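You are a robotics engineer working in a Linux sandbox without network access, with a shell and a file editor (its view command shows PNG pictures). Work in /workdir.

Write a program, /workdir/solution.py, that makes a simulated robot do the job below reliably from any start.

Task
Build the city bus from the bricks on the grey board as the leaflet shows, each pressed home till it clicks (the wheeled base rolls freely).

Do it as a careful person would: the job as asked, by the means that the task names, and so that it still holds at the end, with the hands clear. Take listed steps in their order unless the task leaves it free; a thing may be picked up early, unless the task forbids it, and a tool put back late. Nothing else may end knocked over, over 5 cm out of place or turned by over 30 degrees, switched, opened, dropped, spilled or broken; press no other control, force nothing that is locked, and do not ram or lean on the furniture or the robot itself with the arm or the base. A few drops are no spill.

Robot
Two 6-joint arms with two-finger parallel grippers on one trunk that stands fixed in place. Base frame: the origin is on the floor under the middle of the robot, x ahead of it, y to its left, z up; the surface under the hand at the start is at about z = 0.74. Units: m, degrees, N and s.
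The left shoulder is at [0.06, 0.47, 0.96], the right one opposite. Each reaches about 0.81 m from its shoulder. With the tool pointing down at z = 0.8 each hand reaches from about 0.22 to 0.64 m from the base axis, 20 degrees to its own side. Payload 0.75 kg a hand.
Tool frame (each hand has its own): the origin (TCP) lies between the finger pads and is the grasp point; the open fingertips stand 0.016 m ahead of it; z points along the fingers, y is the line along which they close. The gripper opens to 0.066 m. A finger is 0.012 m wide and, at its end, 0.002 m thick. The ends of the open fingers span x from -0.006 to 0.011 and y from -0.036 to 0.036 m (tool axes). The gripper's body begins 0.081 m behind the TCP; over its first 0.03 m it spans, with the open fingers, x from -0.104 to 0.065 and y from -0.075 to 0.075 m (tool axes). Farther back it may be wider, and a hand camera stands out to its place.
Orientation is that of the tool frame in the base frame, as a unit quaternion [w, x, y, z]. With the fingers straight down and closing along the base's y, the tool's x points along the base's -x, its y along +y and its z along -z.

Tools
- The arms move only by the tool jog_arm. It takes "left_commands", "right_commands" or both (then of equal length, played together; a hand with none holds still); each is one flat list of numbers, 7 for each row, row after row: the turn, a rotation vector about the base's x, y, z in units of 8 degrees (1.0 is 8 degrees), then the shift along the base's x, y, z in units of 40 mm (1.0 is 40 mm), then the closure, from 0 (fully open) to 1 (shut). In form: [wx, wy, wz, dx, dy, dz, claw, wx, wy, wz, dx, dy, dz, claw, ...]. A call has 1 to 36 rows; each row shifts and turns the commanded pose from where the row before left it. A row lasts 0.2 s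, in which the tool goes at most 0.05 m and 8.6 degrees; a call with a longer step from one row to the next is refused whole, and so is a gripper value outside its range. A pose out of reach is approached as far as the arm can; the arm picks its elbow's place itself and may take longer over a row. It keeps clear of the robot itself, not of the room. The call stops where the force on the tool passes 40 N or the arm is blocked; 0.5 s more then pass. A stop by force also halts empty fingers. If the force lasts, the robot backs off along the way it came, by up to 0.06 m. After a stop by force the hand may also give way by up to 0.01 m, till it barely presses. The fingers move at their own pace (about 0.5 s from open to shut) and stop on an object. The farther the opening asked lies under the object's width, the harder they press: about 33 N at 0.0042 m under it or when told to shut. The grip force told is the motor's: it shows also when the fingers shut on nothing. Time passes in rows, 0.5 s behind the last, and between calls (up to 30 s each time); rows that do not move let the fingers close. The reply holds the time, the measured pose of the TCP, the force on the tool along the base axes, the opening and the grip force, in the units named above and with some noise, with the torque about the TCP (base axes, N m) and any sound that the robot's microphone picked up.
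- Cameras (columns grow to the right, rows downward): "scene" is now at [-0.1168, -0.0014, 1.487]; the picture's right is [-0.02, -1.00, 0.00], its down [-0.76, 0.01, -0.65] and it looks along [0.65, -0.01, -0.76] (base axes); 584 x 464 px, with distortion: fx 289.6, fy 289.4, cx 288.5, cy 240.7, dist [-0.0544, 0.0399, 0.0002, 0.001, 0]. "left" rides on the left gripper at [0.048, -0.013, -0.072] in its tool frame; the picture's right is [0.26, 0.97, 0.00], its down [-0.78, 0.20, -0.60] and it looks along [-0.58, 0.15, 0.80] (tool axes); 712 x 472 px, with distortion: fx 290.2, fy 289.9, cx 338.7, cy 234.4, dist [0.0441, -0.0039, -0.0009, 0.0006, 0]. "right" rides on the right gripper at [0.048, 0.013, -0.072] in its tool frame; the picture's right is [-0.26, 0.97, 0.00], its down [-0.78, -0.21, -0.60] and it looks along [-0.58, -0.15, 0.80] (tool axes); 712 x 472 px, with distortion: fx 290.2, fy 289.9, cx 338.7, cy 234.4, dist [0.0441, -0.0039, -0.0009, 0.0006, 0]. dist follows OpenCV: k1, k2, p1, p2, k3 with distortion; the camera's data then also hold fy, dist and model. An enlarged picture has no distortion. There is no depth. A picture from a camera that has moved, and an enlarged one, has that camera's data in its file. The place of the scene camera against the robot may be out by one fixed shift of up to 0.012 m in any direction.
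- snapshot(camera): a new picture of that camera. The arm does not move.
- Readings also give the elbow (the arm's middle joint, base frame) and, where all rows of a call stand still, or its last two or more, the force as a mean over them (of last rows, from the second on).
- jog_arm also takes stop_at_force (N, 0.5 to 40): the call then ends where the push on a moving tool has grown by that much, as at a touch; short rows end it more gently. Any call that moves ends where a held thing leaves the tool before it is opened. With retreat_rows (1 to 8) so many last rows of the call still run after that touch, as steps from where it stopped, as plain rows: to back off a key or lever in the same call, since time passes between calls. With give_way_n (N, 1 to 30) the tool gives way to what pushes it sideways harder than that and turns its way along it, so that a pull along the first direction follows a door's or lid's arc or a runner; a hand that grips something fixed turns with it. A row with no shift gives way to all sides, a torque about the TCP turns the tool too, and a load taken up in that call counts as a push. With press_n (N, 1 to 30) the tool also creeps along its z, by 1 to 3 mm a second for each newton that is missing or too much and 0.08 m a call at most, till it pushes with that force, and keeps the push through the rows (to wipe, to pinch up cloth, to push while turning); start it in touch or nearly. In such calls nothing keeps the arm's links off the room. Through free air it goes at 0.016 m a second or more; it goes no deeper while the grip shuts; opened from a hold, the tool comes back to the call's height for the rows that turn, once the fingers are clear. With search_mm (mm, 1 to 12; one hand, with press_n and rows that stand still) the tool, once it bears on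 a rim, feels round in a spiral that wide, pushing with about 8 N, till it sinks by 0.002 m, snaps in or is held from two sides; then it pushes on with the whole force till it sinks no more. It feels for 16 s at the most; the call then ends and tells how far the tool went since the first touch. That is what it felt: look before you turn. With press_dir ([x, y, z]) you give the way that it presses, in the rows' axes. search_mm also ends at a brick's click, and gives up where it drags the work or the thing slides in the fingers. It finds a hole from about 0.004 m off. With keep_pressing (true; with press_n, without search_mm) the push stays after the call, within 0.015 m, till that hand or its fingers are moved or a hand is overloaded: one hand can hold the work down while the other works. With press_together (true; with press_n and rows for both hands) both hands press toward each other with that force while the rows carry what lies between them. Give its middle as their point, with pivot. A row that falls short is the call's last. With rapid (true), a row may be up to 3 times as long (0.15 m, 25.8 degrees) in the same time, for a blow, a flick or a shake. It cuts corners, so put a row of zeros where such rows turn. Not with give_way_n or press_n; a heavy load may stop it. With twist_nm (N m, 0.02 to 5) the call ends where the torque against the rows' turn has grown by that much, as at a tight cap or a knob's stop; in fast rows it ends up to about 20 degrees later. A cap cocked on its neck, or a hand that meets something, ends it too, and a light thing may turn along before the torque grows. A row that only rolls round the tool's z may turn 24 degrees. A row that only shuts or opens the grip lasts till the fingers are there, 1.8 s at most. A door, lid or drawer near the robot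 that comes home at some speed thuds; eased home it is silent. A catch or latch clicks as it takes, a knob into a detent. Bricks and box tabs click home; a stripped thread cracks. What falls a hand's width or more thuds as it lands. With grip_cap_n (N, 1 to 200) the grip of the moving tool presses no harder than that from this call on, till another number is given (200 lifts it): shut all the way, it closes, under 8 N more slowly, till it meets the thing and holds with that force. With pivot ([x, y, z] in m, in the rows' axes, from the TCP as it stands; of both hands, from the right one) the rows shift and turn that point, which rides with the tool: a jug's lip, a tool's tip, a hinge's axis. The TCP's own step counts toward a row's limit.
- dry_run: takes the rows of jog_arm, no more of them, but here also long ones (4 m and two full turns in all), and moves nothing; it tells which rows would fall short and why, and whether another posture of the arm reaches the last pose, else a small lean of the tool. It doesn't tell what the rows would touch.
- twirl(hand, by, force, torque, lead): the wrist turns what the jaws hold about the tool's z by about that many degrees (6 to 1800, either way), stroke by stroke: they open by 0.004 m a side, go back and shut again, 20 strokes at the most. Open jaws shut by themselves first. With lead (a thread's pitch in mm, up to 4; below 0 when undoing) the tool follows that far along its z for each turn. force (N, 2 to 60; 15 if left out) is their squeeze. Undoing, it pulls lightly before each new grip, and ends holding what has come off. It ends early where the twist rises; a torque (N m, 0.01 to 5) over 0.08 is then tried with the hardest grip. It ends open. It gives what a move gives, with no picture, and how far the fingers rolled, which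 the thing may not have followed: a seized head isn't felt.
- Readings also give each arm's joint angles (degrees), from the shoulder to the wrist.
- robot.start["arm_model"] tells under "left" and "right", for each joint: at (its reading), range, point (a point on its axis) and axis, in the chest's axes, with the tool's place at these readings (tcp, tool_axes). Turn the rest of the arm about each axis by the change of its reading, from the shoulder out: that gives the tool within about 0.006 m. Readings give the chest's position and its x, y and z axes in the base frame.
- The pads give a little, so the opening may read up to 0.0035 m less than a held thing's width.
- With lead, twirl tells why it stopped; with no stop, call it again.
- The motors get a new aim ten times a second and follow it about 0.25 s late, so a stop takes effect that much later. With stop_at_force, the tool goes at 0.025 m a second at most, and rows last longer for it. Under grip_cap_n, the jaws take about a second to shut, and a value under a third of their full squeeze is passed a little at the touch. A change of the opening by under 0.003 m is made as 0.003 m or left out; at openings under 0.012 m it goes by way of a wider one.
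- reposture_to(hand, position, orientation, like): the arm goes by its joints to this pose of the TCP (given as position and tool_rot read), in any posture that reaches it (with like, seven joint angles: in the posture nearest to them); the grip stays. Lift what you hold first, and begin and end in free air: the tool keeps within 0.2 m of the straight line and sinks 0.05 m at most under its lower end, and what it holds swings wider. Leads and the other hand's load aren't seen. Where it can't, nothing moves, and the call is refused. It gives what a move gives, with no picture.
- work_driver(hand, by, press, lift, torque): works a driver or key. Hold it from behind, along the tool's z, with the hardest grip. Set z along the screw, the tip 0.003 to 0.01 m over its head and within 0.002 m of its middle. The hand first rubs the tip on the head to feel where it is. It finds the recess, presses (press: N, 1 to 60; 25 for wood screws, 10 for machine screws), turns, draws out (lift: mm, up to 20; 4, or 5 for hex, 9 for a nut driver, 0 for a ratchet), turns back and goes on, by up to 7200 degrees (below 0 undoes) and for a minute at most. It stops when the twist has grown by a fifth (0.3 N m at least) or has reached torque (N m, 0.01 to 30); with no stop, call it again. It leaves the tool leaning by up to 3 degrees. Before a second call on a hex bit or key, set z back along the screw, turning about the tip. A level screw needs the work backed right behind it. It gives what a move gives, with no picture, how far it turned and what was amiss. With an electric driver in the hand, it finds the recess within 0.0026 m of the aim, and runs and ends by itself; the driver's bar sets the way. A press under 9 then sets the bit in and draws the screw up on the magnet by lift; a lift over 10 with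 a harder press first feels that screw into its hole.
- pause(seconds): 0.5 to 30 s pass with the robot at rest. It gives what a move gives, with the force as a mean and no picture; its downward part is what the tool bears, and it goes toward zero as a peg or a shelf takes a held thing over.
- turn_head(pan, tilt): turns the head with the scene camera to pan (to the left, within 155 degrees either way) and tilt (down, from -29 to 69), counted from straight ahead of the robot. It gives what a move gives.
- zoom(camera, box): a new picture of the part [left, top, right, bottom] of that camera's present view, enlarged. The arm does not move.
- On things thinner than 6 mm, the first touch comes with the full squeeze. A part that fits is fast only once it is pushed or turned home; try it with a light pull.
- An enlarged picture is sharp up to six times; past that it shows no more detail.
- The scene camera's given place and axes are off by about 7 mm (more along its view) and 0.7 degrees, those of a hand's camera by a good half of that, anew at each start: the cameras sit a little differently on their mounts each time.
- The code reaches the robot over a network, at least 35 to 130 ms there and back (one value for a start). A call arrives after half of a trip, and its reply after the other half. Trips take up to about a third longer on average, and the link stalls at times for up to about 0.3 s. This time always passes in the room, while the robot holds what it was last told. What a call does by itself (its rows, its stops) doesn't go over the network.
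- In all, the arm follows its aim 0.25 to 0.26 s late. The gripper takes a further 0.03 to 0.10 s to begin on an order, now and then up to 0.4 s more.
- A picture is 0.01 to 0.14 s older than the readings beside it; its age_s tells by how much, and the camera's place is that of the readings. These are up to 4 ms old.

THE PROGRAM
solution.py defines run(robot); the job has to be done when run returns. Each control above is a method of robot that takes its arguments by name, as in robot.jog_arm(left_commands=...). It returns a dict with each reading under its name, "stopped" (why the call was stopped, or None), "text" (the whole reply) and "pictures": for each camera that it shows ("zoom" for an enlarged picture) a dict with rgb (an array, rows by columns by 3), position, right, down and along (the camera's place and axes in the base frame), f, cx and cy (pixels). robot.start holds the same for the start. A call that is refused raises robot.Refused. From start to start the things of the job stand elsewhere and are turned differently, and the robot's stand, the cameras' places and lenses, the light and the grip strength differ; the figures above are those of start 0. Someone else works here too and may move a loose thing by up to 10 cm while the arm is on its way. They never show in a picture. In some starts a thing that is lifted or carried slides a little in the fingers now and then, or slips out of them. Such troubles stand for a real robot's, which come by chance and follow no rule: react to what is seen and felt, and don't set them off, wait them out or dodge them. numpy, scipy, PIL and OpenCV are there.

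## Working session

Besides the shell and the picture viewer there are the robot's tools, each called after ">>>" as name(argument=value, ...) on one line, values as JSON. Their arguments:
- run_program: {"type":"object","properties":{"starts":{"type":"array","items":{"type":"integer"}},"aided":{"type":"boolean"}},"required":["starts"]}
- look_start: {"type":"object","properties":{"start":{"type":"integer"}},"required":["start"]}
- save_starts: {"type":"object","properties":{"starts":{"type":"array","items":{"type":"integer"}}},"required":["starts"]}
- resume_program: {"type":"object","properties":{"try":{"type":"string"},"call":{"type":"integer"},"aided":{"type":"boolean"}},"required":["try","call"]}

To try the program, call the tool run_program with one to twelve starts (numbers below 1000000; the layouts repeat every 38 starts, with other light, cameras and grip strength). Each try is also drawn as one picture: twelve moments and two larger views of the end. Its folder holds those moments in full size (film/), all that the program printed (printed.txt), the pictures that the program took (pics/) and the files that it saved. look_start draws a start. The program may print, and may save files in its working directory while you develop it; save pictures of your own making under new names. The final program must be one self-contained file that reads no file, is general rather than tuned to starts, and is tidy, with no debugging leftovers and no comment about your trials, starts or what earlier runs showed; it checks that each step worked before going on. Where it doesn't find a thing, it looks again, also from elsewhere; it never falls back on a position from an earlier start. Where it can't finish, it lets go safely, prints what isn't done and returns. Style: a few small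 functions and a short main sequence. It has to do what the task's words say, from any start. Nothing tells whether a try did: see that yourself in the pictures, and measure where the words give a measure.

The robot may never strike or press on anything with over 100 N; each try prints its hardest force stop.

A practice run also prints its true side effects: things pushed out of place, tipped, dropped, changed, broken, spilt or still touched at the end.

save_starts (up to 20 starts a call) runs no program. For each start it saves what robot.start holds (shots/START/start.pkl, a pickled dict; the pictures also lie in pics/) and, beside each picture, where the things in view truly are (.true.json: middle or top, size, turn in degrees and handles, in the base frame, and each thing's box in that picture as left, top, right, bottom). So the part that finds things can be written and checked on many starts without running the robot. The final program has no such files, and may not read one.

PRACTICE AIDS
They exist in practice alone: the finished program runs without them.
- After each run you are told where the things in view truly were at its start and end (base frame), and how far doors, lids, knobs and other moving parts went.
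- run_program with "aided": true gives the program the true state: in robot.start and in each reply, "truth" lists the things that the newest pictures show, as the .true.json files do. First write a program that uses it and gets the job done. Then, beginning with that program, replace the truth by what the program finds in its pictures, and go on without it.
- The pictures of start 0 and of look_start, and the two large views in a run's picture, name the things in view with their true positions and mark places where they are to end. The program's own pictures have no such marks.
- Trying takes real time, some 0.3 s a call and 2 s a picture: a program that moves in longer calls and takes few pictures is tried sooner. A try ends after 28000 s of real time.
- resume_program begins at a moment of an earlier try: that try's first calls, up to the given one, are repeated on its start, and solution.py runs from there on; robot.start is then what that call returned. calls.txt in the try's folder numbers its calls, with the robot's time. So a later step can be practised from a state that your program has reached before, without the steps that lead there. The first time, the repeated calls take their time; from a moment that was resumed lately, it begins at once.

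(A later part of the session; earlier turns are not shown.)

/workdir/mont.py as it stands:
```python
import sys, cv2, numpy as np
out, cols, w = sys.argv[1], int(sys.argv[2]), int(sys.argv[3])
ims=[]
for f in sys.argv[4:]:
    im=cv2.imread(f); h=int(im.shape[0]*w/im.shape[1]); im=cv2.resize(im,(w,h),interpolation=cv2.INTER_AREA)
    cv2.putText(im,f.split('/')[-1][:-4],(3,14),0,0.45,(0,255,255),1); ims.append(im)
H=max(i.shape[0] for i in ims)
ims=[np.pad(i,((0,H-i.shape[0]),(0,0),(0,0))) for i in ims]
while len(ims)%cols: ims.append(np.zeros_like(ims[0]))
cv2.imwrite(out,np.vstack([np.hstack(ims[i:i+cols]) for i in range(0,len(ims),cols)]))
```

```bash
cd /workdir && cat src/d_arm.py src/e_survey.py
```

```text
# ---------------------------------------------------------------- arms

OPEN = 0.066
TIP = np.array([0.0033, 0, 0.0165])  # between the fingertips, in the tool's frame
DOWN = np.diag([-1.0, 1, -1, 1])
# By joint, from waist to wrist: its range, its pace, and the lead that it needs against weight and friction.
LOWEST = np.array([-100, -150, 12, -110, 8, -170])
HIGHEST = np.array([100, -10, 160, 110, 122, 170])
ROWS_PER_DEGREE = np.array([0.3, 0.3, 0.2, 0.15, 0.15, 0.15])
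SAG = np.array([0, -1.25, -0.35, 0, 0, 0])
FRICTION = np.array([0.15, 0.9, 0.34, 0.18, 0.21, 0.1])
BODY_FRONT, BODY_TOP = 0.175, 0.92
GRIPPER_CORNERS = lattice((-0.104, 0.065), (-0.075, 0.075), [-0.078], [1]).T
STIFFNESS = 300.0  # of a joint, N m per radian
TOUCH = 10.0  # more upward force than friction alone makes
SURE, UNSURE = 0.022, 0.05  # how far off a hand's pose may be, with and without a recent sighting
WHOLE = (0, 0, np.inf, np.inf)


class Link:
    """Calls the robot's controls and keeps count, by ear, of the bricks that sit home."""

    def __init__(self, robot):
        self.robot, self.start, self.clicks = robot, robot.start, 0

    def call(self, control, **arguments):
        try:
            reply = getattr(self.robot, control)(**arguments)
        except self.robot.Refused as refusal:
            raise Setback(f"{control} was refused: {refusal}") from None
        heard = str(reply.get("heard"))
        self.clicks += heard.count("click") - heard.count("pop")
        return reply

    def zoom(self, camera, box=WHOLE, pose=None):
        size = self.start["pictures"][camera]["rgb"].shape[1::-1]
        return View(self.call("zoom", camera=camera, box=np.minimum(box, size + size).tolist()), pose)


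class Arm:
    """One arm. Its poses are true ones: the readings, corrected by what its camera has seen."""

    def __init__(self, link, side):
        self.link, self.side, self.reply = link, side, link.start
        model = link.start["arm_model"][side]
        joints = np.vstack([np.array(model["point"])[1::2], model["tcp"]]) + link.start["chest position"]
        self.shoulder, self.links = joints[0], norm(np.diff(joints, axis=0), axis=1)
        self.home = frame(self.shoulder + (0.29, 0, 0.04)) @ DOWN
        self.aim, self.claw, self.load = self.reading(), 0.0, None
        self.offset, self.twist, self.doubt = np.zeros(3), np.zeros(3), UNSURE
        self.mount = inv(self.aim) @ View.told(link.start["pictures"][side])
        self.sag, self.friction, self.mishaps = SAG, FRICTION, []

    def reading(self):
        pose = frame(self.reply[self.side + "_position"])
        pose[:3, :3] = Rotation.from_quat(np.roll(self.reply[self.side + "_tool_rot"], -1)).as_matrix()
        return pose

    def bearings(self, points):
        """The axes outward, round the shoulder and up."""
        outward = unit((points - self.shoulder) * (1, 1, 0))
        return np.stack([outward, np.cross(Z, outward), Z + 0 * outward], -1)

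    def corrected(self, poses, sign=1):
        """The true poses for some readings or, with a sign of -1, the readings for true poses."""
        axes, poses = self.bearings(poses[..., :3, 3] + min(sign, 0) * self.offset), poses.copy()
        poses[..., :3, :3] = axes @ frame(turn=sign * self.twist)[:3, :3] @ axes.swapaxes(-1, -2) @ poses[..., :3, :3]
        poses[..., :3, 3] += sign * self.offset
        return poses

    def pose(self):
        return self.corrected(self.reading())

    def width(self):
        return self.reply[self.side + "_width"]

    def touches(self):
        return self.reply[self.side + "_wrist_force"][2] > TOUCH

    def angles(self, poses):
        """Waist, shoulder, elbow and three wrist angles for one pose of the tool, or for many."""
        poses = self.corrected(poses, -1)
        upper, fore, hand = self.links
        x, y, z = (poses[..., :3, 3] - hand * poses[..., :3, 2] - self.shoulder).T
        bend = np.arccos(np.clip((x * x + y * y + z * z - upper ** 2 - fore ** 2) / (2 * upper * fore), -1, 1))
        dip = -np.arctan2(z, np.hypot(x, y)) - np.arctan2(fore * np.sin(bend), upper + fore * np.cos(bend))
        waist, slope = np.arctan2(y, x), dip + bend
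        along = np.array([np.cos(slope) * np.cos(waist), np.cos(slope) * np.sin(waist), -np.sin(slope)])
        aside = np.array([-np.sin(waist), np.cos(waist), 0 * waist])
        back, across, ahead = poses[..., :3, :3].T
        return np.degrees([waist, dip, bend,
                           np.arctan2(sum(aside * ahead), sum(np.cross(aside, along, axis=0) * ahead)),
                           np.arccos(sum(along * ahead).clip(-1, 1)),
                           np.arctan2(sum(along * across), -sum(along * back))]).T

    def place(self, angles):
        """The reading that belongs to some angles."""
        pose = frame(self.shoulder)
        for axis, angle, length in zip((Z, Y, Y, X, Y, X), angles, (0, *self.links[:2], 0, 0, self.links[2])):
            pose = pose @ frame(turn=axis * angle) @ frame(length * X)
        return pose @ frame(turn=90 * Y)

    def strain(self, poses):
        """Grows as poses near the joints' limits or the robot's own body."""
        angles, corners = self.angles(poses), self.corrected(poses, -1) @ GRIPPER_CORNERS
        room = np.maximum(corners[..., 0, :] - BODY_FRONT, corners[..., 2, :] - BODY_TOP).min(-1)
        cramp = 50 * np.exp(-room / 0.005)
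        return cramp + (10 / np.maximum([angles - LOWEST, HIGHEST - angles], 1e-3)).sum((0, -1))

    def between(self, start, end, parts):
        """Readings on the way from some angles to others: the tool goes straight and turns as the joints do."""
        poses = np.array([self.place(start + part * (end - start)) for part in parts])
        poses[:, :3, 3] = np.outer(1 - parts, self.place(start)[:3, 3]) + np.outer(parts, self.place(end)[:3, 3])
        return poses

    def rows_to(self, aim):
        shift, turn = gap(self.aim, aim)
        count = int(max(norm(shift) / 0.048, norm(turn) / 8.4)) + 1
        shift, turn = np.round(shift / count, 4), turn / count
        self.aim = moved(self.aim, count * shift, count * turn)
        return [[*(turn / 8), *(shift / 0.04), self.claw]] * count

    def play(self, aims):
        rows = [row for aim in [*aims, aims[-1]] for row in self.rows_to(aim)]
        for first in range(0, len(rows), 36):
            commands = np.ravel(rows[first:first + 36]).tolist()
            self.reply = self.link.call("jog_arm", **{self.side + "_commands": commands})
            if self.reply["stopped"]:
                self.aim = self.place(self.angles(self.pose()) + 0.7 * SAG)
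                raise Setback(f"the {self.side} arm was stopped: {self.reply['stopped']}")

    def go(self, *poses, learn=True):
        """Moves through poses, leading each joint by its sag and friction, which it learns in free air."""
        aims, goal = [], self.angles(self.pose())
        for pose in poses:
            start, goal = goal, self.angles(pose)
            way = np.clip((goal - start) / 0.06, -1, 1)
            lead, count = self.sag + way * self.friction, int(norm((goal - start) * ROWS_PER_DEGREE)) + 3
            parts = np.sin(np.arange(1, count + 1) * np.pi / 2 / count) ** 2
            aims += list(self.between(start + lead, goal + lead, parts))
        self.play(aims)
        if norm(gap(self.pose(), poses[-1])[0]) > 0.035:
            raise Setback(f"the {self.side} arm falls short of its aim")
        if learn:
            self.learn(goal - self.angles(self.pose()), way)

    def learn(self, short, way):
        """Corrects the leads, within narrow bounds, by how far the joints that moved fell short."""
        if self.touches():
            raise Setback(f"the {self.side} hand came down on something")
        lesson = (np.clip(short, -1, 1) - 0.6 * np.clip(short, -0.2, 0.2)) * (abs(way) == 1)
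        friction = np.clip(self.friction + 0.3 * lesson * way, 0.9 * FRICTION - 0.04, 1.1 * FRICTION + 0.06)
        self.sag = np.clip(self.sag + 0.95 * lesson - (friction - self.friction) * way, SAG - 1, SAG + 1)
        self.friction = friction

    def come(self, pose, way=0.012 * Z, learn=True):
        """Comes down to a pose out of a slight lean, so that every joint arrives from a known side."""
        self.go(moved(pose, way, self.bearings(pose[:3, 3]) @ (-0.9, 0.4, 0.9)), pose, learn=learn)

    def push(self, force):
        """Bears straight down where the tool stands; no force lets the joints go slack."""
        angles = self.angles(self.pose())
        levers = [self.place(angles)[2, 3] - self.place(angles + step)[2, 3] for step in np.eye(6)] / np.radians(1)
        lead = np.degrees(force * levers / STIFFNESS) + self.friction * np.clip(force * levers, -1, 1)
        self.play([self.place(angles + self.sag + lead)])

    def grip(self, width):
        self.claw = 1 - width / OPEN
        self.play([self.aim])

    def park(self):
        """Settles out of the head's view; this also gives the commanded pose a known value."""
        self.reply = self.link.call("reposture_to", hand=self.side, position=self.home[:3, 3].tolist(),
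                                    orientation=[0, 0, 1, 0], like=self.reply[self.side + "_joint angles"])
        self.aim = self.home

    def anchor(self, seen, true, trust):
        """Corrects the readings by a thing's known pose; of the turn that it shows, only a share is trusted."""
        relative = inv(self.pose()) @ seen
        self.twist += trust * (gap(seen, true)[1] @ self.bearings(true[:3, 3]))
        self.offset += gap(self.pose() @ relative, true)[0]

    def held(self):
        return [Thing(piece.kind, self.pose() @ piece.pose) for piece in [self.load] if piece]

    def look(self, box=WHOLE):
        view = self.link.zoom(self.side, box, self.pose() @ self.mount)
        for hull in finger_hulls(self.width()):
            view.paint(view.covered, carry(self.pose(), hull), 1)
        return view

    def calibrate(self):
        """Finds how the camera sits on the hand, from where it sees the open fingers."""
        view = self.link.zoom(self.side, [160, 80, 540, 332], self.mount)
        fingers = finger_shape(self.width())
        trials = view.search(fingers, [frame(depth * Z) for depth in np.arange(-0.012, 0.013, 0.001)], 0.014)
        best = max(view.refine(fingers, trial, degrees=0.3) for trial in trials)
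        self.mount = inv(best.pose) @ self.mount


# ---------------------------------------------------------------- looking over the table

TABLE, BOARD_HEIGHT = 0.74, 0.006
BOARD = Kind("grey", "board", prism([(-0.38, -BOARD_HEIGHT), (0.38, -BOARD_HEIGHT), (0.38, 0), (-0.38, 0)], 0.31))
FOUND = 0.55  # the score from which a fit counts
BY_FIT = itemgetter(0)


def colour_mask(view, colour):
    """Where a colour shows. White on a white table is told by its corners alone."""
    hue, vivid, light = tints(cv2.blur(view.rgb, (3, 3)))
    if colour in HUES:
        mask = (hue_gap(hue, colour) < 9) & (vivid > 150) & (light > 0.15)
    elif colour == "black":
        mask = (light < 0.3) & (vivid < 150)
    else:
        pale = cv2.erode(np.uint8((vivid < 80) & (cv2.blur(light, (5, 5)) > 0.4)), np.ones((7, 7)))
        mask = (cv2.cornerMinEigenVal(light, 5) > 0.0002) & (pale > 0)
    return cv2.morphologyEx(np.uint8(mask), cv2.MORPH_CLOSE, np.ones((11, 11)))


def resting_poses(kind, point):
    """For each side that a piece may lie on and each quarter that it may face, poses with its middle at a point."""
    sides = [0 * X, 90 * X, 90 * Y, 180 * X] + [-90 * X, -90 * Y, 141 * X] * (kind is BONNET)
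    return [[frame(point, yaw * Z) @ frame(turn=side) @ frame(-kind.handle()[0]) for yaw in range(first, first + 90, 6)]
            for side in sides[:1 if kind.wheeled else None]
            for first in range(0, 360 // (1 if side.sum() % 180 else len(kind.turns)), 90)]


class Gaze:
    """A camera that stands still for a while; look(box) takes its pictures."""

    def __init__(self, look):
        self.look, self.whole = look, look()

    def at(self, point, span):
        """An enlarged picture, about span metres wide, around a point."""
        whole, size = self.whole, np.array(self.whole.rgb.shape[1::-1])
        half = min(whole.focal * span / abs(carry(inv(whole.camera), point)[2]) / size[0], 1) * size / 2
        middle = np.clip(whole.project(point), half, size - half)
        return self.look(np.r_[middle - half, middle + half].round().tolist())


class Table:
    """What lies where, and how many steps of the leaflet are done."""

    def __init__(self, link):
        self.link, self.head, self.board = link, None, None
        self.things, self.steps, self.detours = [], 0, Counter()

    def find_board(self):
        """Finds the board and, by its known height, corrects the place of the head's camera."""
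        places = lattice(np.arange(0.36, 0.62, 0.02), np.arange(-0.2, 0.21, 0.04), [TABLE], range(-6, 7, 2))
        top = Shape([BOARD.shape.edges[BOARD.shape.points[:, 2] == 0][::4]])
        for pan in (0, -8, 8):
            self.link.call("turn_head", pan=pan, tilt=52)
            view = self.link.zoom("scene")
            fit = view.find(top, [frame(place[:3], place[3] * Z) for place in places], 0.025, keep=30)
            if fit.score > FOUND:
                self.board = Thing(BOARD, view.lowered(levelled(fit.pose), fit.pose[:3, 3], TABLE + BOARD_HEIGHT))
                camera = moved(view.camera, gap(fit.pose, self.board.pose)[0])
                self.head = Gaze(partial(self.link.zoom, "scene", pose=camera))
                return
        raise Setback(f"{BOARD} is not in sight")

    def inside_board(self, points):
        """How far within the board's edge some points lie."""
        return (BOARD.shape.box()[1] / 2 - abs(carry(inv(self.board.pose), points)))[..., :2].min(-1)

    def bus(self):
        for thing in self.things:
            if thing.kind.wheeled:
                return thing
        raise Setback(f"{BASE} is not in sight")

    def besides(self, thing):
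        return [other for other in self.things if other is not thing]

    def missing(self):
        kinds = [BUSES[self.steps]] + [step.kind for step in LEAFLET[self.steps:]]
        return list((Counter(kinds) - Counter(thing.kind for thing in self.things)).elements())

    def perches(self, view, pose, points):
        """The poses along the line of sight in which some points would lie on top of the bus."""
        way = np.array([view.lowered(pose, carry(pose, points.mean(0)), TABLE + height)
                        for height in np.arange(0.17, 0.03, -0.001)])
        for bus in [thing for thing in self.things if thing.kind.wheeled]:
            touches = clearances(way, points, [box_of(part) for part in parts(bus)]).min(0) < 0
            balances = clearances(way, [points.mean(0)], [handle_of(bus, Z + 0.006)])[0] < 0
            yield from way[touches & balances & ~np.roll(touches, 1)]

    def settled(self, view, kind, pose):
        """A fitted piece, slid along the line of sight to where it rests on the board, the table or the bus."""
        inside = self.inside_board(carry(pose, kind.shape.points))
        if norm(gap(pose, levelled(pose))[1]) < (3 if inside.min() < 0 < inside.max() else 8):
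            pose = levelled(pose)
        points = carry(pose, kind.shape.points)
        lowest = points[points[:, 2] < points[:, 2].min() + 0.001].mean(0)
        foot = view.ground(view.project(lowest), TABLE + BOARD_HEIGHT)
        rests = [view.lowered(pose, lowest, TABLE + BOARD_HEIGHT * (self.inside_board(foot) > 0)),
                 *self.perches(view, pose, kind.shape.points)]
        return Thing(kind, min(rests, key=lambda rest: norm(gap(pose, rest)[0])))

    def explained(self, view, colour):
        """What the known things take up in a picture; of the bus, only its pieces of a colour, bar the roof."""
        mask = 0 * view.covered
        for thing in sorted(self.things, key=lambda thing: not thing.kind.wheeled):
            for part in parts(thing):
                if (counts := part is thing or part.kind.colour == colour) or part.kind is ROOF:
                    view.paint(mask, part.body().points, int(counts))
        return widened(mask, 3)

    def patches(self, views, colour):
        """The middles and radii of patches of a colour that no known thing explains, largest first."""
        found = []
        for side, view in views.items():
            strip = lattice(self.board.pose[0, 3] + np.array([-0.23, 0.23]), (side - 0.24, side + 0.24), [TABLE])
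            mask = colour_mask(view, colour) & view.paint(0 * view.covered, strip, 1) & ~view.covered
            _, _, stats, middles = cv2.connectedComponentsWithStats(mask & ~self.explained(view, colour))
            for (_, _, width, height, area), point in zip(stats[1:], view.ground(middles[1:], TABLE + 0.02)):
                metres = norm(point - view.camera[:3, 3]) / view.focal
                if area * metres ** 2 > 0.008 ** 2 and abs(point[1] - side) < 0.16:
                    weight = area * np.exp(min(self.inside_board(point), 0) / 0.05)
                    found.append((weight, point, max(width, height) * metres / 2))
        return [patch[1:] for patch in sorted(found, key=lambda patch: -patch[0])]

    def recognise(self, view, guesses, reach):
        """Notes the piece that fits best, of some guesses (kind, poses); the leaflet's print must not pass."""
        colour, others = guesses[0][0].colour, bodies(self.things)
        view.covered |= self.explained(view, colour)
        part = view.within(widened(colour_mask(view, colour), 12)) if colour in HUES else view
        matches = sorted(((part.refine(kind.shape, trial, others), kind) for kind, poses in guesses
                          for trial in part.search(kind.shape, poses, reach, others, 3) or poses[:1]), key=BY_FIT)
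        fit, kind = max(((part.find(kind.shape, [fit.pose], UNSURE, others, 0), kind) for fit, kind in matches[-3:]),
                        key=BY_FIT)
        thing = self.settled(view, kind, fit.pose)
        past_board = thing.middle()[0] > self.board.body().points[:, 0].max()
        enough = FOUND + 0.15 * past_board - 0.08 * (kind in BUSES[1:])
        if found := fit.score > enough and fit.merit > 0.025 * len(kind.shape.points):
            self.things.append(thing)
        return found

    def inspect(self, gaze, kinds, point, radius):
        """Tries some kinds on a patch, lying on the table or on top of the bus."""
        view = gaze.at(point, 0.28)
        spots = [frame(point), *self.perches(view, frame(point), 0.008 * lattice(*[range(-3, 4)] * 2, (-1, 1)))]
        guesses = [(kind, poses) for kind in kinds for spot in spots for poses in resting_poses(kind, spot[:3, 3])]
        return self.recognise(view, guesses, np.clip(0.6 * radius, 0.025, 0.05))

    def survey(self, gaze, doubted=()):
        """Finds the missing pieces: the doubted ones first where they last lay, then all by their colours."""
        ahead, middle, _ = self.board.pose[:3, 3]
        views = {side: gaze.at((ahead, side, TABLE), 0.56) for side in middle + np.arange(-0.45, 0.5, 0.3)}
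        self.things = [thing for thing in self.things if thing not in doubted]
        for thing in sorted(doubted, key=lambda thing: thing.pose[0, 3]):
            view = views[min(views, key=lambda side: abs(side - thing.pose[1, 3]))]
            fit = view.refine(thing.kind.shape, thing.pose, bodies(self.things), [1])
            if fit.score > FOUND and not thing.kind.wheeled:
                self.things.append(thing)
            else:
                ways = [[thing.pose]] + resting_poses(thing.kind, thing.middle()) * (not thing.kind.wheeled)
                self.recognise(gaze.at(thing.middle(), 0.28), [(thing.kind, poses) for poses in ways], 0.025)
        for colour in ("black", "blue", "red", "yellow", "white"):
            passed = 0
            while kinds := {kind for kind in self.missing() if kind.colour == colour}:
                patches = self.patches(views, colour)[passed:8]
                if not patches:
                    break
                passed += not self.inspect(gaze, kinds, *patches[0])
```

```bash
cd /workdir && cat src/f_plan.py src/h_main.py
```

```text
# ---------------------------------------------------------------- planning

EXTRA_MOVE, HOPELESS = 7, 80  # costs, on the scale of an arm's strain
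ELBOW_ROOM = 0.03  # to be kept free round the bus


@dataclass
class Grip:
    """The tool's pose in a piece's frame, the width and depth that it takes, and how awkward that is."""
    pose: np.ndarray
    width: float
    depth: float
    bother: float

    def opening(self):
        return min(OPEN, self.width + 0.014)


@dataclass(order=True)
class Move:
    """An arm takes a piece to a place on the board or, with none given, to its place on the bus."""
    cost: float
    arm: Arm = field(compare=False)
    piece: Thing = field(compare=False)
    grip: Grip = field(compare=False)
    place: np.ndarray = field(compare=False, default=None)


def facing(up):
    """The four quarter turns that bring z to a direction."""
    return [turn for turn in QUARTER_TURNS if turn[:3, 2] @ up > 0.5]


def grips(kind, up):
    """The ways to take a piece that lies with a given side up."""
    middle, size = kind.handle()
    for turn in facing(up):
        length, width, height = abs(size @ turn[:3, :3])
        for tilt, shift in lattice(range(-50, 51, 10), (-0.2, 0, 0.2) if length > 0.06 else [0]):
            depth = min(0.014, height - 0.0018 - 0.0001 * abs(tilt))
            tips = frame(middle) @ turn @ frame((shift * length, 0, height / 2 - depth), tilt * Y)
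            if width < OPEN:
                on_slope = kind is BONNET and width < 0.06
                yield Grip(tips @ DOWN @ frame(-TIP), width, depth, abs(tilt) / 20 + abs(shift) * 5 + 30 * on_slope)


def next_up(kind, up):
    """The side that a piece should have up after one more quarter turn towards standing upright."""
    if kind.handle()[1][0] > OPEN:
        return Z if up[2] > 0 or up[0] else X
    return -Y if up[2] < 0 else Z


def onward_grips(kind, up):
    """The grips with which a piece can be tipped to its next side or, standing upright, pressed home."""
    if up[2] > 0:
        width = kind.handle()[1][0 if kind is BONNET else 1]
        return [grip for grip in grips(kind, up) if grip.bother == 0 and np.isclose(grip.width, width)]
    return [grip for grip in grips(kind, up) if grip.pose[:3, 2] @ next_up(kind, up) < -0.6]


def standoff(tools):
    """Where the hand stands to look before it takes a piece."""
    return frame(0.035 * Z) @ tools @ frame(-0.05 * Z)


def hand_points(width):
    """Points over the fingers, and just under the gripper's body and camera."""
    blades = [np.linspace(hull[:4], hull[4:], 7).reshape(-1, 3) for hull in finger_hulls(width + 0.001)[:2]]
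    body = lattice(np.linspace(-0.104, 0.065, 6), np.linspace(-0.075, 0.075, 5), [-0.078])
    return np.vstack([*blades, body, lattice([0.065], (-0.03, 0, 0.03), [-0.06])])


def box_points(kind):
    middle, size = kind.shape.box()
    return middle + size * lattice(*(np.linspace(-0.5, 0.5, 2 + int(side / 0.02)) for side in size * (1, 1, 0)))


def gaps(kind, poses, things):
    """Seen from above, how near a piece at each of some poses comes to each of some things."""
    return clearances(poses, box_points(kind), [box_of(thing, Z) for thing in things])


def apart(piece, other):
    return gaps(piece.kind, piece.pose[None], [other]).item()


def obstacles(table, piece):
    """Boxes round the other things, the board, the table and the leaflet's side of it."""
    boxes = [(frame((0, 0, TABLE - 1)), 1), (table.board.pose @ frame(1.275 * X), 1), box_of(table.board)]
    for thing in table.besides(piece):
        if apart(piece, thing) < 0.012:
            boxes += [box_of(part) for part in parts(thing)]
        else:
            boxes.append(box_of(thing, 0.012 if thing.kind.wheeled else 0.004))
    return boxes


def crowding(distances, scale):
    return 6 * np.exp(-np.maximum(distances / scale, -9)).sum(0)


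def effort(arm, grip, poses, boxes):
    """How hard it is for an arm to hold a piece with a grip, for each of some poses of the piece."""
    tools = poses @ grip.pose
    cost = grip.bother + arm.strain(tools) + arm.strain(standoff(tools))
    within = cost < HOPELESS
    cost[within] += crowding(clearances(tools[within], hand_points(grip.opening()), boxes), 0.003)
    return cost


def takings(arms, table, piece, choice):
    """Each arm with each of some grips on a piece, the easiest first; one that has gone wrong counts as harder."""
    def cost(arm, grip):
        repeats = sum(norm(arm.angles(piece.pose @ grip.pose) - angles) < 25 for angles in arm.mishaps)
        return effort(arm, grip, piece.pose[None], boxes)[0] + 5 * repeats ** 2

    boxes = obstacles(table, piece) + [handle_of(part) for part in parts(piece)]
    return sorted(Move(cost(arm, grip), arm, piece, grip) for arm in arms for grip in choice)


def seatings(arm, buses, step, tool):
    """Each way round that a piece can sit, with the strain of holding it there on buses at some poses."""
    for turn in step.kind.turns:
        seat = step.pose @ frame(turn=turn * Z)
        hand = seat @ tool
        if step.kind is not ROOF or abs(hand[1, 1]) > 0.7:
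            blindness = 2 - 20 * norm((hand @ arm.mount)[:2, 3])
            yield arm.strain(buses @ hand) + arm.strain(frame(0.05 * Z) @ buses @ hand) + blindness, seat


def seating_strain(arm, buses, step, grip):
    return np.min([strain for strain, _ in seatings(arm, buses, step, grip.pose)], axis=0)


def overhang(table, kind, poses):
    """Grows as a piece at some poses nears the board's edge."""
    inside = table.inside_board((poses[:, :3, :3] @ box_points(kind).T + poses[:, :3, 3:]).transpose(2, 0, 1))
    on, beside = (crowding(side.min(0, keepdims=True) - 0.008, 0.006) for side in (inside, -inside))
    return on if kind.wheeled else np.minimum(on, beside + 4)


def places(table, kind, up):
    """Poses all over the board, and just beside it, for a piece with a given side up."""
    middle, size = kind.shape.box()
    spots = lattice(np.arange(-0.12, 0.13, 0.015), np.arange(-0.45, 0.46, 0.03), [size @ abs(up) / 2])
    spots[abs(spots[:, 1]) > BOARD.shape.box()[1][1] / 2, 2] -= BOARD_HEIGHT
    turns = [frame(turn=yaw * Z) @ inv(facing(up)[0]) @ frame(-middle) for yaw in range(0, 360, 15)]
    return (np.array([table.board.pose @ frame(spot) for spot in spots])[:, None] @ turns).reshape(-1, 4, 4)


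def hand_over(table):
    """The room, as large as the base, at the near edge of the board where both arms reach."""
    return Thing(BASE, frame((table.board.pose[0, 3] - 0.135, 0, TABLE), 90 * Z))


def site_costs(builder, table, poses):
    """How badly some poses suit the bus: it should stand across the builder's reach, away from the hand-over."""
    bus, outward = table.bus(), (poses[:, :3, 3] - builder.shoulder) * (1, 1, 0)
    strains = [seating_strain(builder, poses, step, onward_grips(step.kind, Z)[0]) for step in LEAFLET[3:]]
    return (np.mean(strains, axis=0) + overhang(table, bus.kind, poses)
            + 25 * (unit(outward) * poses[:, :3, 0]).sum(1) ** 2 + 1500 * (norm(outward, axis=1) - 0.48) ** 2
            + crowding(np.maximum(gaps(bus.kind, poses, table.besides(bus)) - ELBOW_ROOM, 0), 0.015)
            + crowding(gaps(bus.kind, poses, [hand_over(table)]) - 2 * ELBOW_ROOM, 0.025))


def best_carry(arms, table, piece, choice, poses, costs):
    """The cheapest way to bring a piece, with one of some grips, to one of some poses."""
    boxes, good = obstacles(table, piece), costs < costs.min() + 25
    picks = takings(arms, table, piece, list(choice))[:40]
    for move in picks:
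        totals = move.cost + costs[good] + effort(move.arm, move.grip, poses[good], boxes)
        move.cost, move.place = totals.min(), poses[good][totals.argmin()]
    return min(picks)


def detour(arms, table, piece, up, spared):
    """The best way to set a piece down with a given side up, well off some things, where it can be taken further."""
    kind, now = piece.kind, uppermost(piece.pose)
    poses = places(table, kind, up)
    costs = (overhang(table, kind, poses) + crowding(gaps(kind, poses, table.besides(piece)) - 0.015, 0.01)
             + crowding(gaps(kind, poses, spared) - 1.3 * ELBOW_ROOM, 0.01))
    poses, costs = poses[costs < costs.min() + 15], costs[costs < costs.min() + 15]
    costs += np.min([effort(arm, grip, poses, obstacles(table, piece)) + 2 * EXTRA_MOVE * arms.index(arm)
                     for arm in (arms[:1] if now[2] > 0 else arms) for grip in onward_grips(kind, up)], axis=0)
    choice = grips(kind, now) if up @ now else onward_grips(kind, now)
    return best_carry(arms, table, piece, choice, poses, costs + EXTRA_MOVE)


def advance(arms, table, piece):
    """The best way to get on with a piece: onto the bus, tipped over, or first to a handier place."""
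    up, bus = uppermost(piece.pose), table.bus()
    shifted = detour(arms, table, piece, up, [bus])
    shifted.cost += EXTRA_MOVE * table.detours[table.steps, piece.kind] ** 2
    if up[2] <= 0:
        shifted.cost += 3 * EXTRA_MOVE
        return min(shifted, detour(arms, table, piece, next_up(piece.kind, up), [bus]))
    direct = takings(arms[:1], table, piece, onward_grips(piece.kind, up))
    for move in direct:
        move.cost += seating_strain(move.arm, bus.pose, LEAFLET[table.steps], move.grip)
    return min(shifted, *direct)


def prepare_site(arms, table):
    """The move, if one is needed, that makes room at a good site for the bus or brings the bus there."""
    bus = table.bus()
    sites = np.concatenate([[bus.pose], places(table, bus.kind, Z)])
    costs = site_costs(arms[0], table, sites)
    costs[0] -= HOPELESS if table.steps else EXTRA_MOVE
    move = best_carry(arms, table, bus, grips(bus.kind, Z), sites, 3 * costs) if costs.argmin() else None
    site = move.place if move else bus.pose
    for piece in table.besides(bus):
        if (move or not table.steps) and gaps(bus.kind, site[None], [piece]) < 0.8 * ELBOW_ROOM:
            return detour(arms, table, piece, uppermost(piece.pose), [Thing(BASE, site), hand_over(table)])
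    return move


def choices(arms, table, pieces):
    """Moves in the order of preference: take off what has fallen on the bus, ready the site, get on with a piece,
    or clear away what hems it in."""
    bus = table.bus()
    for piece in table.besides(bus):
        if piece.middle()[2] > TABLE + DECK and apart(piece, bus) < 0:
            yield detour(arms, table, piece, uppermost(piece.pose), [bus])
            return
    yield prepare_site(arms, table)
    for piece in pieces:
        yield advance(arms, table, piece)
    for piece, other in itertools.product(pieces, table.besides(bus) + [bus]):
        if other is not piece and apart(piece, other) < ELBOW_ROOM:
            yield detour(arms, table, other, uppermost(other.pose), [piece] + [bus] * (other is not bus))


def next_move(arms, table):
    kind = LEAFLET[table.steps].kind
    pieces = [thing for thing in table.things if thing.kind is kind]
    if not pieces:
        raise Setback(f"{kind} is not in sight")
    pieces.sort(key=lambda piece: norm(piece.middle() - arms[0].shoulder))
    tried = []
    for move in filter(None, choices(arms, table, pieces)):
        if move.cost < 2 * HOPELESS:
            return move
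        tried.append(move)
    if min(tried).cost > 12 * HOPELESS:
        raise Setback(f"neither hand gets at {kind}")
    return min(tried)




# ---------------------------------------------------------------- the job

MOST_MOVES, MOST_SETBACKS = 60, 16


def withdraw(arm, table):
    travel(arm, table, arm.corrected(arm.home))
    arm.park()


@contextmanager
def outing(arm, table, refuge=None, opening=OPEN):
    """Whatever happens inside, the arm ends empty and parked; a load that is left over goes to the refuge."""
    try:
        yield
    finally:
        with suppress(Setback):
            if arm.load and arm.width() > 0.005:
                put(arm, table, refuge, opening)
        with suppress(Setback):
            if arm.claw == 1:
                let_go(arm, table, min(opening, arm.width() + 0.016))
        for _ in range(3):
            with suppress(Setback):
                withdraw(arm, table)
                break


def look_around(arms, table):
    """Surveys the table with the head's camera and, while something needed is missing, with those of the hands."""
    table.survey(table.head, table.things)
    needed = {BUSES[table.steps], *(step.kind for step in LEAFLET[table.steps:][:1])}
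    for side, ahead in lattice((-0.3, 0.3, 0.05), (0.02, -0.12)):
        if needed & set(table.missing()):
            arm = min(arms, key=lambda arm: abs(arm.shoulder[1] - side))
            with outing(arm, table):
                arm.claw = 0
                travel(arm, table, frame((table.board.pose[0, 3] + ahead - 0.08 * (side == 0.05), side, 0.96)) @ DOWN)
                table.survey(Gaze(arm.look))


def firm_up(arm, table):
    """Presses the pieces of the bus, last first, until every one has clicked."""
    with outing(arm, table):
        for step in reversed(LEAFLET[:table.steps]):
            if arm.link.clicks < table.steps:
                tamp(arm, table, step)


def carry_out(move, table):
    """Makes one move; after a setback, the things that it concerned have to be found afresh."""
    arm, opening, angles = move.arm, move.grip.opening(), move.arm.angles(move.piece.pose @ move.grip.pose)
    refuge = move.place if move.piece.body().points[:, 2].min() > TABLE + BRICK else move.piece.pose
    try:
        with outing(arm, table, refuge, opening):
            pick(arm, table, move.piece, move.grip)
            if move.place is None:
                attach(arm, table, move.grip)
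            else:
                put(arm, table, move.place, opening)
                table.detours[table.steps, move.piece.kind] += 1
    except Setback:
        arm.mishaps.append(angles)
        table.things = [thing for thing in table.things if thing.kind.colour not in (move.piece.kind.colour, "black")]
        raise


def build(arms, table):
    """Works through the leaflet, looking anew before each move."""
    setbacks, firmed = 0, Counter()
    for _ in range(MOST_MOVES):
        try:
            look_around(arms, table)
            if table.link.clicks < table.steps and firmed[table.steps] < 2:
                firmed[table.steps] += 1
                firm_up(arms[0], table)
            elif table.steps < len(LEAFLET):
                carry_out(next_move(arms, table), table)
            else:
                return
        except Setback as setback:
            print(f"Setback: {setback}.")
            if (setbacks := setbacks + 1) == MOST_SETBACKS:
                return


def report(table):
    faults = [f"{step.kind} is not on the bus" for step in LEAFLET[table.steps:]]
    if table.link.clicks < table.steps:
        faults.append(f"{table.steps - table.link.clicks} of the pieces on the bus did not click home")
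    if BUSES[table.steps] in table.missing():
        faults.append("the bus is not seen standing as built")
    print(f"Not done: {'; '.join(faults)}." if faults else "The bus is built, and every piece has clicked home.")


def run(robot):
    link = Link(robot)
    arms, table = [Arm(link, side) for side in ("right", "left")], Table(link)
    try:
        for arm in arms:
            arm.park()
            arm.calibrate()
        table.find_board()
        build(arms, table)
    except Setback as setback:
        print(f"Setback: {setback}.")
    report(table)
```

```bash
cd /workdir && cat src/g_skills.py
```

```text
# ---------------------------------------------------------------- handling

def travel(arm, table, goal):
    """Moves to a pose, lifting the hand and its load no higher than the things on the way require."""
    start, boxes = arm.pose(), [box_of(thing) for thing in table.things + [table.board]]
    points = np.vstack([hand_points(arm.width())]
                       + [carry(arm.load.pose, box_points(piece.kind)) for piece in arm.held()])
    for level in np.arange(min(start[2, 3], goal[2, 3]), TABLE + 0.3, 0.01):
        ends = [moved(pose, max(level - pose[2, 3], 0) * Z) for pose in (start, goal)]
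        way = arm.corrected(arm.between(*arm.angles(np.array(ends)), np.linspace(0, 1, 25)))
        if clearances(way, points, boxes).min() > 0.018:
            break
    arm.go(*[end for end, pose in zip(ends, (start, goal)) if end[2, 3] > pose[2, 3] + 0.002], goal, learn=False)


def locate(view, table, thing, reach, guesses=()):
    """A thing's pose in a hand's picture, near where it is thought to be."""
    fit = view.find(thing.kind.shape, [thing.pose, *guesses], reach, bodies(table.besides(thing)))
    shift, turn = gap(thing.pose, fit.pose)
    if fit.score < FOUND - 0.05 or norm(shift) > reach + 0.01 or norm(turn) > 13:
        raise Setback(f"{thing.kind} is not where it was")
    return fit.pose


def look_past_load(arm):
    """Measures anew how the load sits in the fingers, and gives the rest of the picture."""
    view = arm.look()
    for piece in arm.held():
        part = view.favouring(piece.kind.colour)
        fit = part.find(piece.kind.shape, [piece.pose], 0.008)
        if fit.score < FOUND + 0.1:
            tool = arm.pose() @ frame(TIP - 0.004 * Z)
            swung = [moved(piece.pose, turn=angle * tool[:3, 1], about=tool[:3, 3]) for angle in range(-90, 91, 6)]
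            fit = max(fit, part.find(piece.kind.shape, swung, 0.015, keep=8))
        if fit.score < FOUND - 0.1:
            raise Setback(f"{piece.kind} has shifted in the fingers")
        arm.load.pose = inv(arm.pose()) @ fit.pose
        view.paint(view.covered, carry(fit.pose, 1.03 * piece.kind.shape.points), 1)
    return view


def sight(arm, table, thing):
    """Finds a thing from afar with the hand's camera and takes the arm's bearings from it."""
    reach, arm.doubt = arm.doubt, UNSURE
    guesses = [moved(thing.pose, rise * Z, yaw * Z) for rise, yaw in lattice((-0.012, 0, 0.012), (-4, 0, 4))]
    top = frame(thing.kind.shape.box()[0] + uppermost(thing.pose) * thing.kind.shape.box()[1] / 2)
    arm.anchor(locate(look_past_load(arm), table, thing, reach, guesses) @ top, thing.pose @ top, (0.4, 0.4, 1))
    arm.doubt = SURE


def watch(arm, table, thing):
    """Follows a thing from close by."""
    pose = locate(look_past_load(arm), table, thing, 0.01)
    if arm.load and (norm(gap(pose, levelled(pose))[1]) > 8 or pose[2, 3] > thing.pose[2, 3] + 0.007):
        raise Setback(f"{thing.kind} does not stand on its wheels")
    thing.pose = pose


def hover(arm, table, thing, aim, offset):
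    """Comes to rest at an offset from an aim, which follows what the camera sees."""
    for _ in range(4):
        arm.come(moved(aim(), offset))
        watch(arm, table, thing)
        shift, turn = gap(arm.pose(), moved(aim(), offset))
        if norm(shift * (1, 1, 0.6)) < 0.0016 and norm(turn) < 1.5:
            return


def pick(arm, table, piece, grip):
    """Lowers the fingers round a piece, shuts them and lifts it."""
    def aim():
        return piece.pose @ grip.pose

    arm.claw = 1 - grip.opening() / OPEN
    surveyed, up = piece.pose, piece.pose[:3, :3] @ uppermost(piece.pose)
    way = up * (((piece.body().points - carry(aim(), TIP)) @ up).max() + 0.006)
    travel(arm, table, standoff(moved(aim(), way - 0.02 * Z)))
    sight(arm, table, piece)
    for nudge in (0, 0, 0.0008, -0.0008, 0.0014, -0.0014):
        hover(arm, table, piece, aim, way)
        arm.come(aim() @ frame(nudge * Y), way, learn=False)
        watch(arm, table, piece)
        if all(abs(gap(aim(), arm.pose())[0]) < (0.004, 0.004, grip.depth / 5)):
            break
    else:
        raise Setback(f"the fingers do not get round {piece.kind}")
    arm.grip(0)
    if abs(arm.width() - grip.width) > 0.005:
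        raise Setback(f"the fingers missed {piece.kind}")
    arm.load = Thing(piece.kind, inv(arm.pose()) @ piece.pose)
    arm.anchor(piece.pose, surveyed, 0.7)
    piece.pose = surveyed
    table.things.remove(piece)
    arm.go(moved(arm.pose(), 0.028 * Z))
    look_past_load(arm)


def let_go(arm, table, opening):
    """Opens the fingers without any push on the load, and draws them off it."""
    with suppress(Setback):
        arm.push(0)
    table.things += arm.held()
    arm.load = None
    arm.grip(opening)
    arm.go(moved(arm.pose(), 0.03 * Z))


def put(arm, table, place, opening):
    """Lowers the load to a place until the table bears it."""
    tool = place @ inv(arm.load.pose)
    travel(arm, table, moved(tool, 0.035 * Z))
    arm.go(moved(tool, 0.018 * Z))
    with suppress(Setback):
        look_past_load(arm)
    tool = place @ inv(arm.load.pose)
    for height in np.arange(0.006, -0.025, -0.004):
        before = arm.pose()[2, 3]
        arm.go(moved(tool, height * Z), learn=False)
        if arm.touches() or arm.pose()[2, 3] > max(before - 0.0015, tool[2, 3] + height + 0.003):
            break
    let_go(arm, table, opening)


def line_up(arm, table, aim, offset):
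    """Hovers over the bus after a look at its end, because along its middle one stud looks like the next."""
    bus = table.bus()
    for _ in range(3):
        lengthwise, _, _, ahead = (inv(bus.pose) @ aim())[0]
        travel(arm, table, moved(aim(), 0.05 * Z + (0.06 - ahead * lengthwise) * lengthwise * bus.pose[:3, 0]))
        sight(arm, table, bus)
        sighted = bus.pose
        hover(arm, table, bus, aim, offset)
        if abs((inv(sighted) @ bus.pose)[0, 3]) < 0.4 * PITCH:
            return
    raise Setback("the bus does not stand still")


def misfit(arm, bus, seat):
    """How far the points of the load's underside are from their places on the bus."""
    underside = box_points(arm.load.kind) * (1, 1, 0)
    return carry(arm.held()[0].pose, underside) - carry(bus.pose @ seat, underside)


def press(arm, clicks, limit):
    """Pushes ever harder until so many bricks sit home."""
    with suppress(Setback):
        for force in (12, 17, 22, 26, 30, 33, 36, 40):
            if arm.link.clicks < clicks and force <= limit:
                arm.push(force)


def takes_hold(arm, table, seat, sunk):
    """Presses the load on; true if it clicks, sinks below a height or holds against a light pull."""
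    press(arm, table.steps + 1, arm.load.kind.bears)
    if arm.link.clicks > table.steps:
        return True
    bus, pressed = table.bus(), arm.pose()
    with suppress(Setback):
        watch(arm, table, bus)
    if misfit(arm, bus, seat)[:, 2].mean() < sunk and norm(gap(arm.held()[0].pose, bus.pose @ seat)[1]) < 4:
        return True
    arm.push(0)
    arm.go(moved(arm.pose(), 0.008 * Z), learn=False)
    watch(arm, table, bus)
    if stuck := arm.link.clicks > table.steps or misfit(arm, bus, seat)[:, 2].min() < STUD_HEIGHT:
        arm.go(pressed, learn=False)
    return stuck


def attach(arm, table, grip):
    """Sets the load on its studs, anew as long as it lands on their tops, and presses it home."""
    def aim():
        slide = arm.load.pose @ grip.pose
        if norm(carry(slide, TIP) - TIP) > 0.009 or norm(turn_of(slide)) > 9:
            raise Setback(f"{step.kind} sits askew in the fingers")
        return bus.pose @ seat @ inv(arm.load.pose)

    bus, step, nudge = table.bus(), LEAFLET[table.steps], 0
    _, seat = min(seatings(arm, bus.pose, step, inv(arm.load.pose)), key=lambda seating: seating[0])
    clear_of_neighbour = 0.003 * bus.pose[:3, 0] * (step.kind in (BONNET, ROOF))
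    for attempt in range(12):
        line_up(arm, table, aim, 0.012 * Z + clear_of_neighbour)
        arm.come(moved(aim(), 0.001 * Z + nudge), learn=False)
        arm.push(6)
        if arm.link.clicks > table.steps:
            break
        watch(arm, table, bus)
        errors, leeway = misfit(arm, bus, seat), 0.0001 * attempt
        caught = max(norm(errors[:, :2], axis=1).max() - 0.0012, errors[:, 2].mean() - step.kind.caught) < leeway
        if caught and takes_hold(arm, table, seat, 0.002 + leeway):
            break
        arm.push(0)
        nudge = 0.0006 * (attempt > 2) * frame(turn=137 * attempt * Z)[:3, 0] - errors.mean(0) * (0.4, 0.4, 0)
    else:
        raise Setback(f"{step.kind} does not go onto its studs")
    table.steps += 1
    bus.kind, arm.load = BUSES[table.steps], None
    let_go(arm, table, grip.opening())
    watch(arm, table, bus)


def tamp(arm, table, step):
    """Presses a piece of the bus with the shut fingertips, if they can get at it."""
    def aim():
        return bus.pose @ tools[costs.argmin()]

    bus, top = table.bus(), step.pose @ frame(step.kind.shape.box()[1] * Z)
    tools = top @ np.array(facing(Z)) @ DOWN @ frame(-TIP)
    others = [box_of(other) for other in LEAFLET[:table.steps] if other is not step]
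    costs = arm.strain(bus.pose @ tools) + crowding(clearances(tools, hand_points(0), others), 0.001)
    if costs.min() < HOPELESS / 2:
        arm.claw = 1
        line_up(arm, table, aim, 0.009 * Z)
        arm.come(moved(aim(), -0.004 * Z), learn=False)
        arm.push(6)
        press(arm, table.steps, step.kind.bears + 4)
        let_go(arm, table, 0)
```

```bash
cd /workdir && ls runs | tail -12 && for s in 20 21 23 25; do echo == $s; cat runs/021_start$s/printed.txt | head -30; done; cat tl.py m.sh; ls runs/021_start20
```

```text
020_start13
020_start16
020_start17
020_start3
020_start5
020_start7
021_start20
021_start21
021_start22
021_start23
021_start24
021_start25
== 20
Setback: the right arm was stopped: stopped in row 6 (right hand): the force on the tool passed its limit at 40 N (the readings are from after the stop); the commanded pose is now the measured one.
Setback: the right arm was stopped: stopped in row 4 (right hand): the force on the tool passed its limit at 40 N (the readings are from after the stop); the commanded pose is now the measured one.
Setback: the right arm was stopped: stopped in row 6 (right hand): the force on the tool passed its limit at 40 N (the readings are from after the stop); the commanded pose is now the measured one.
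Setback: the right arm was stopped: stopped in row 5 (right hand): the force on the tool passed its limit at 40 N (the readings are from after the stop); the commanded pose is now the measured one.
Setback: the right arm was stopped: stopped in row 5 (right hand): the force on the tool passed its limit at 40 N (the readings are from after the stop); the commanded pose is now the measured one.
Setback: the right arm was stopped: stopped in row 5 (right hand): the force on the tool passed its limit at 40 N (the readings are from after the stop); the commanded pose is now the measured one.
Setback: neither hand gets at the blue 1x8 brick.
Setback: neither hand gets at the blue 1x8 brick.
Setback: neither hand gets at the blue 1x8 brick.
Setback: neither hand gets at the blue 1x8 brick.
Setback: neither hand gets at the blue 1x8 brick.
Setback: neither hand gets at the blue 1x8 brick.
Setback: neither hand gets at the blue 1x8 brick.
Setback: neither hand gets at the blue 1x8 brick.
Setback: neither hand gets at the blue 1x8 brick.
Setback: neither hand gets at the blue 1x8 brick.
Not done: the blue 1x8 brick is not on the bus; the red sloped brick is not on the bus; the yellow window is not on the bus; the yellow window is not on the bus; the white window is not on the bus; the white window is not on the bus; the red 4x4 plate is not on the bus; the red 4x4 plate is not on the bus; the yellow 1x2 brick is not on the bus.
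== 21
Setback: the red sloped brick is not where it was.
Setback: the red 4x4 plate is not where it was.
Setback: the black wheeled base does not stand on its wheels.
Setback: the right arm was stopped: stopped in row 26 (right hand): the force on the tool passed its limit at 43 N (the readings are from after the stop); the commanded pose is now the measured one.
Setback: the right arm falls short of its aim.
Setback: the black wheeled base is not where it was.
Setback: the black wheeled base is not where it was.
Setback: the black wheeled base is not where it was.
Setback: the black wheeled base is not where it was.
Setback: the black wheeled base is not where it was.
Setback: the black wheeled base is not where it was.
Setback: the black wheeled base is not where it was.
Setback: the black wheeled base is not where it was.
Setback: the right arm falls short of its aim.
Setback: the right arm was stopped: stopped in row 5 (right hand): the force on the tool passed its limit at 41 N (the readings are from after the stop); the commanded pose is now the measured one.
Setback: the right arm falls short of its aim.
Not done: the red 4x4 plate is not on the bus; the yellow 1x2 brick is not on the bus; the bus is not seen standing as built.
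== 23
Setback: the blue 1x8 brick is not where it was.
Setback: the right arm was stopped: stopped in row 19 (right hand): the held thing left the tool; the commanded pose is now the measured one.
Setback: the black wheeled base is not where it was.
Setback: the yellow window is not where it was.
Setback: the right arm was stopped: stopped in row 9 (right hand): the force on the tool passed its limit at 53 N (the readings are from after the stop); the commanded pose is now the measured one.
Setback: the yellow window is not where it was.
Setback: the yellow window is not where it was.
Setback: the yellow window is not where it was.
Setback: the yellow window is not where it was.
Setback: the yellow window is not where it was.
Setback: the yellow window is not where it was.
Setback: the right hand came down on something.
Setback: the black wheeled base is not where it was.
Setback: the black wheeled base is not where it was.
Setback: the right hand came down on something.
Setback: the right hand came down on something.
Not done: the yellow window is not on the bus; the white window is not on the bus; the white window is not on the bus; the red 4x4 plate is not on the bus; the red 4x4 plate is not on the bus; the yellow 1x2 brick is not on the bus; the bus is not seen standing as built.
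== 25
Setback: the red sloped brick sits askew in the fingers.
Setback: the yellow window is not where it was.
Setback: the black wheeled base is not where it was.
Setback: the right arm falls short of its aim.
Setback: the right arm falls short of its aim.
Setback: the right arm falls short of its aim.
Setback: the right arm falls short of its aim.
Setback: the right arm falls short of its aim.
Setback: the right arm falls short of its aim.
Setback: the right arm falls short of its aim.
Setback: the right arm falls short of its aim.
Setback: the right arm falls short of its aim.
Setback: the right arm falls short of its aim.
Setback: the right arm falls short of its aim.
Setback: the right arm falls short of its aim.
Setback: the right arm falls short of its aim.
Not done: the red 4x4 plate is not on the bus; the red 4x4 plate is not on the bus; the yellow 1x2 brick is not on the bus; 4 of the pieces on the bus did not click home; the bus is not seen standing as built.
# tl.py run [from to] : timeline of zoom pictures (hand camera places, grouped by outing)
import sys,glob,json
J=sorted(glob.glob(f'runs/{sys.argv[1]}/pics/*_zoom.json'),key=lambda j:int(j.split('/')[-1].split('_')[0]))
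C=[int(l.split()[0]) for l in open(f'runs/{sys.argv[1]}/calls.txt') if l.split()[3]=='zoom']
lo,hi=(int(sys.argv[2]),int(sys.argv[3])) if len(sys.argv)>2 else (0,9999)
g=[]
def flush():
    if g:
        f=lambda d:'%d,%d,%d'%tuple(1000*x for x in d['position'])
        if len(sys.argv)>4: print(' '.join('p%d(%s)'%(n,f(d)) for n,c,d in g))
        else: print('call',g[0][1],'p%d-%d'%(g[0][0],g[-1][0]),len(g),f(g[0][2]),'->',f(g[-1][2]))
    g.clear()
for j,c in zip(J,C):
    d=json.load(open(j)); n=int(j.split('/')[-1].split('_')[0])
    if not lo<=n<=hi: continue
    if d['position'][2]>1.4: flush()
    else: g.append((n,c,d))
flush()
#!/bin/bash
# m.sh run cols width n...
r=$1; c=$2; w=$3; shift 3; python mont.py tmp/a.png $c $w $(for n in "$@"; do f=$(printf "runs/$r/pics/%03d_zoom.png" $n); [ -f $f ] && echo $f; done)
calls.txt
film
film.png
pics
printed.txt
solution.py
```

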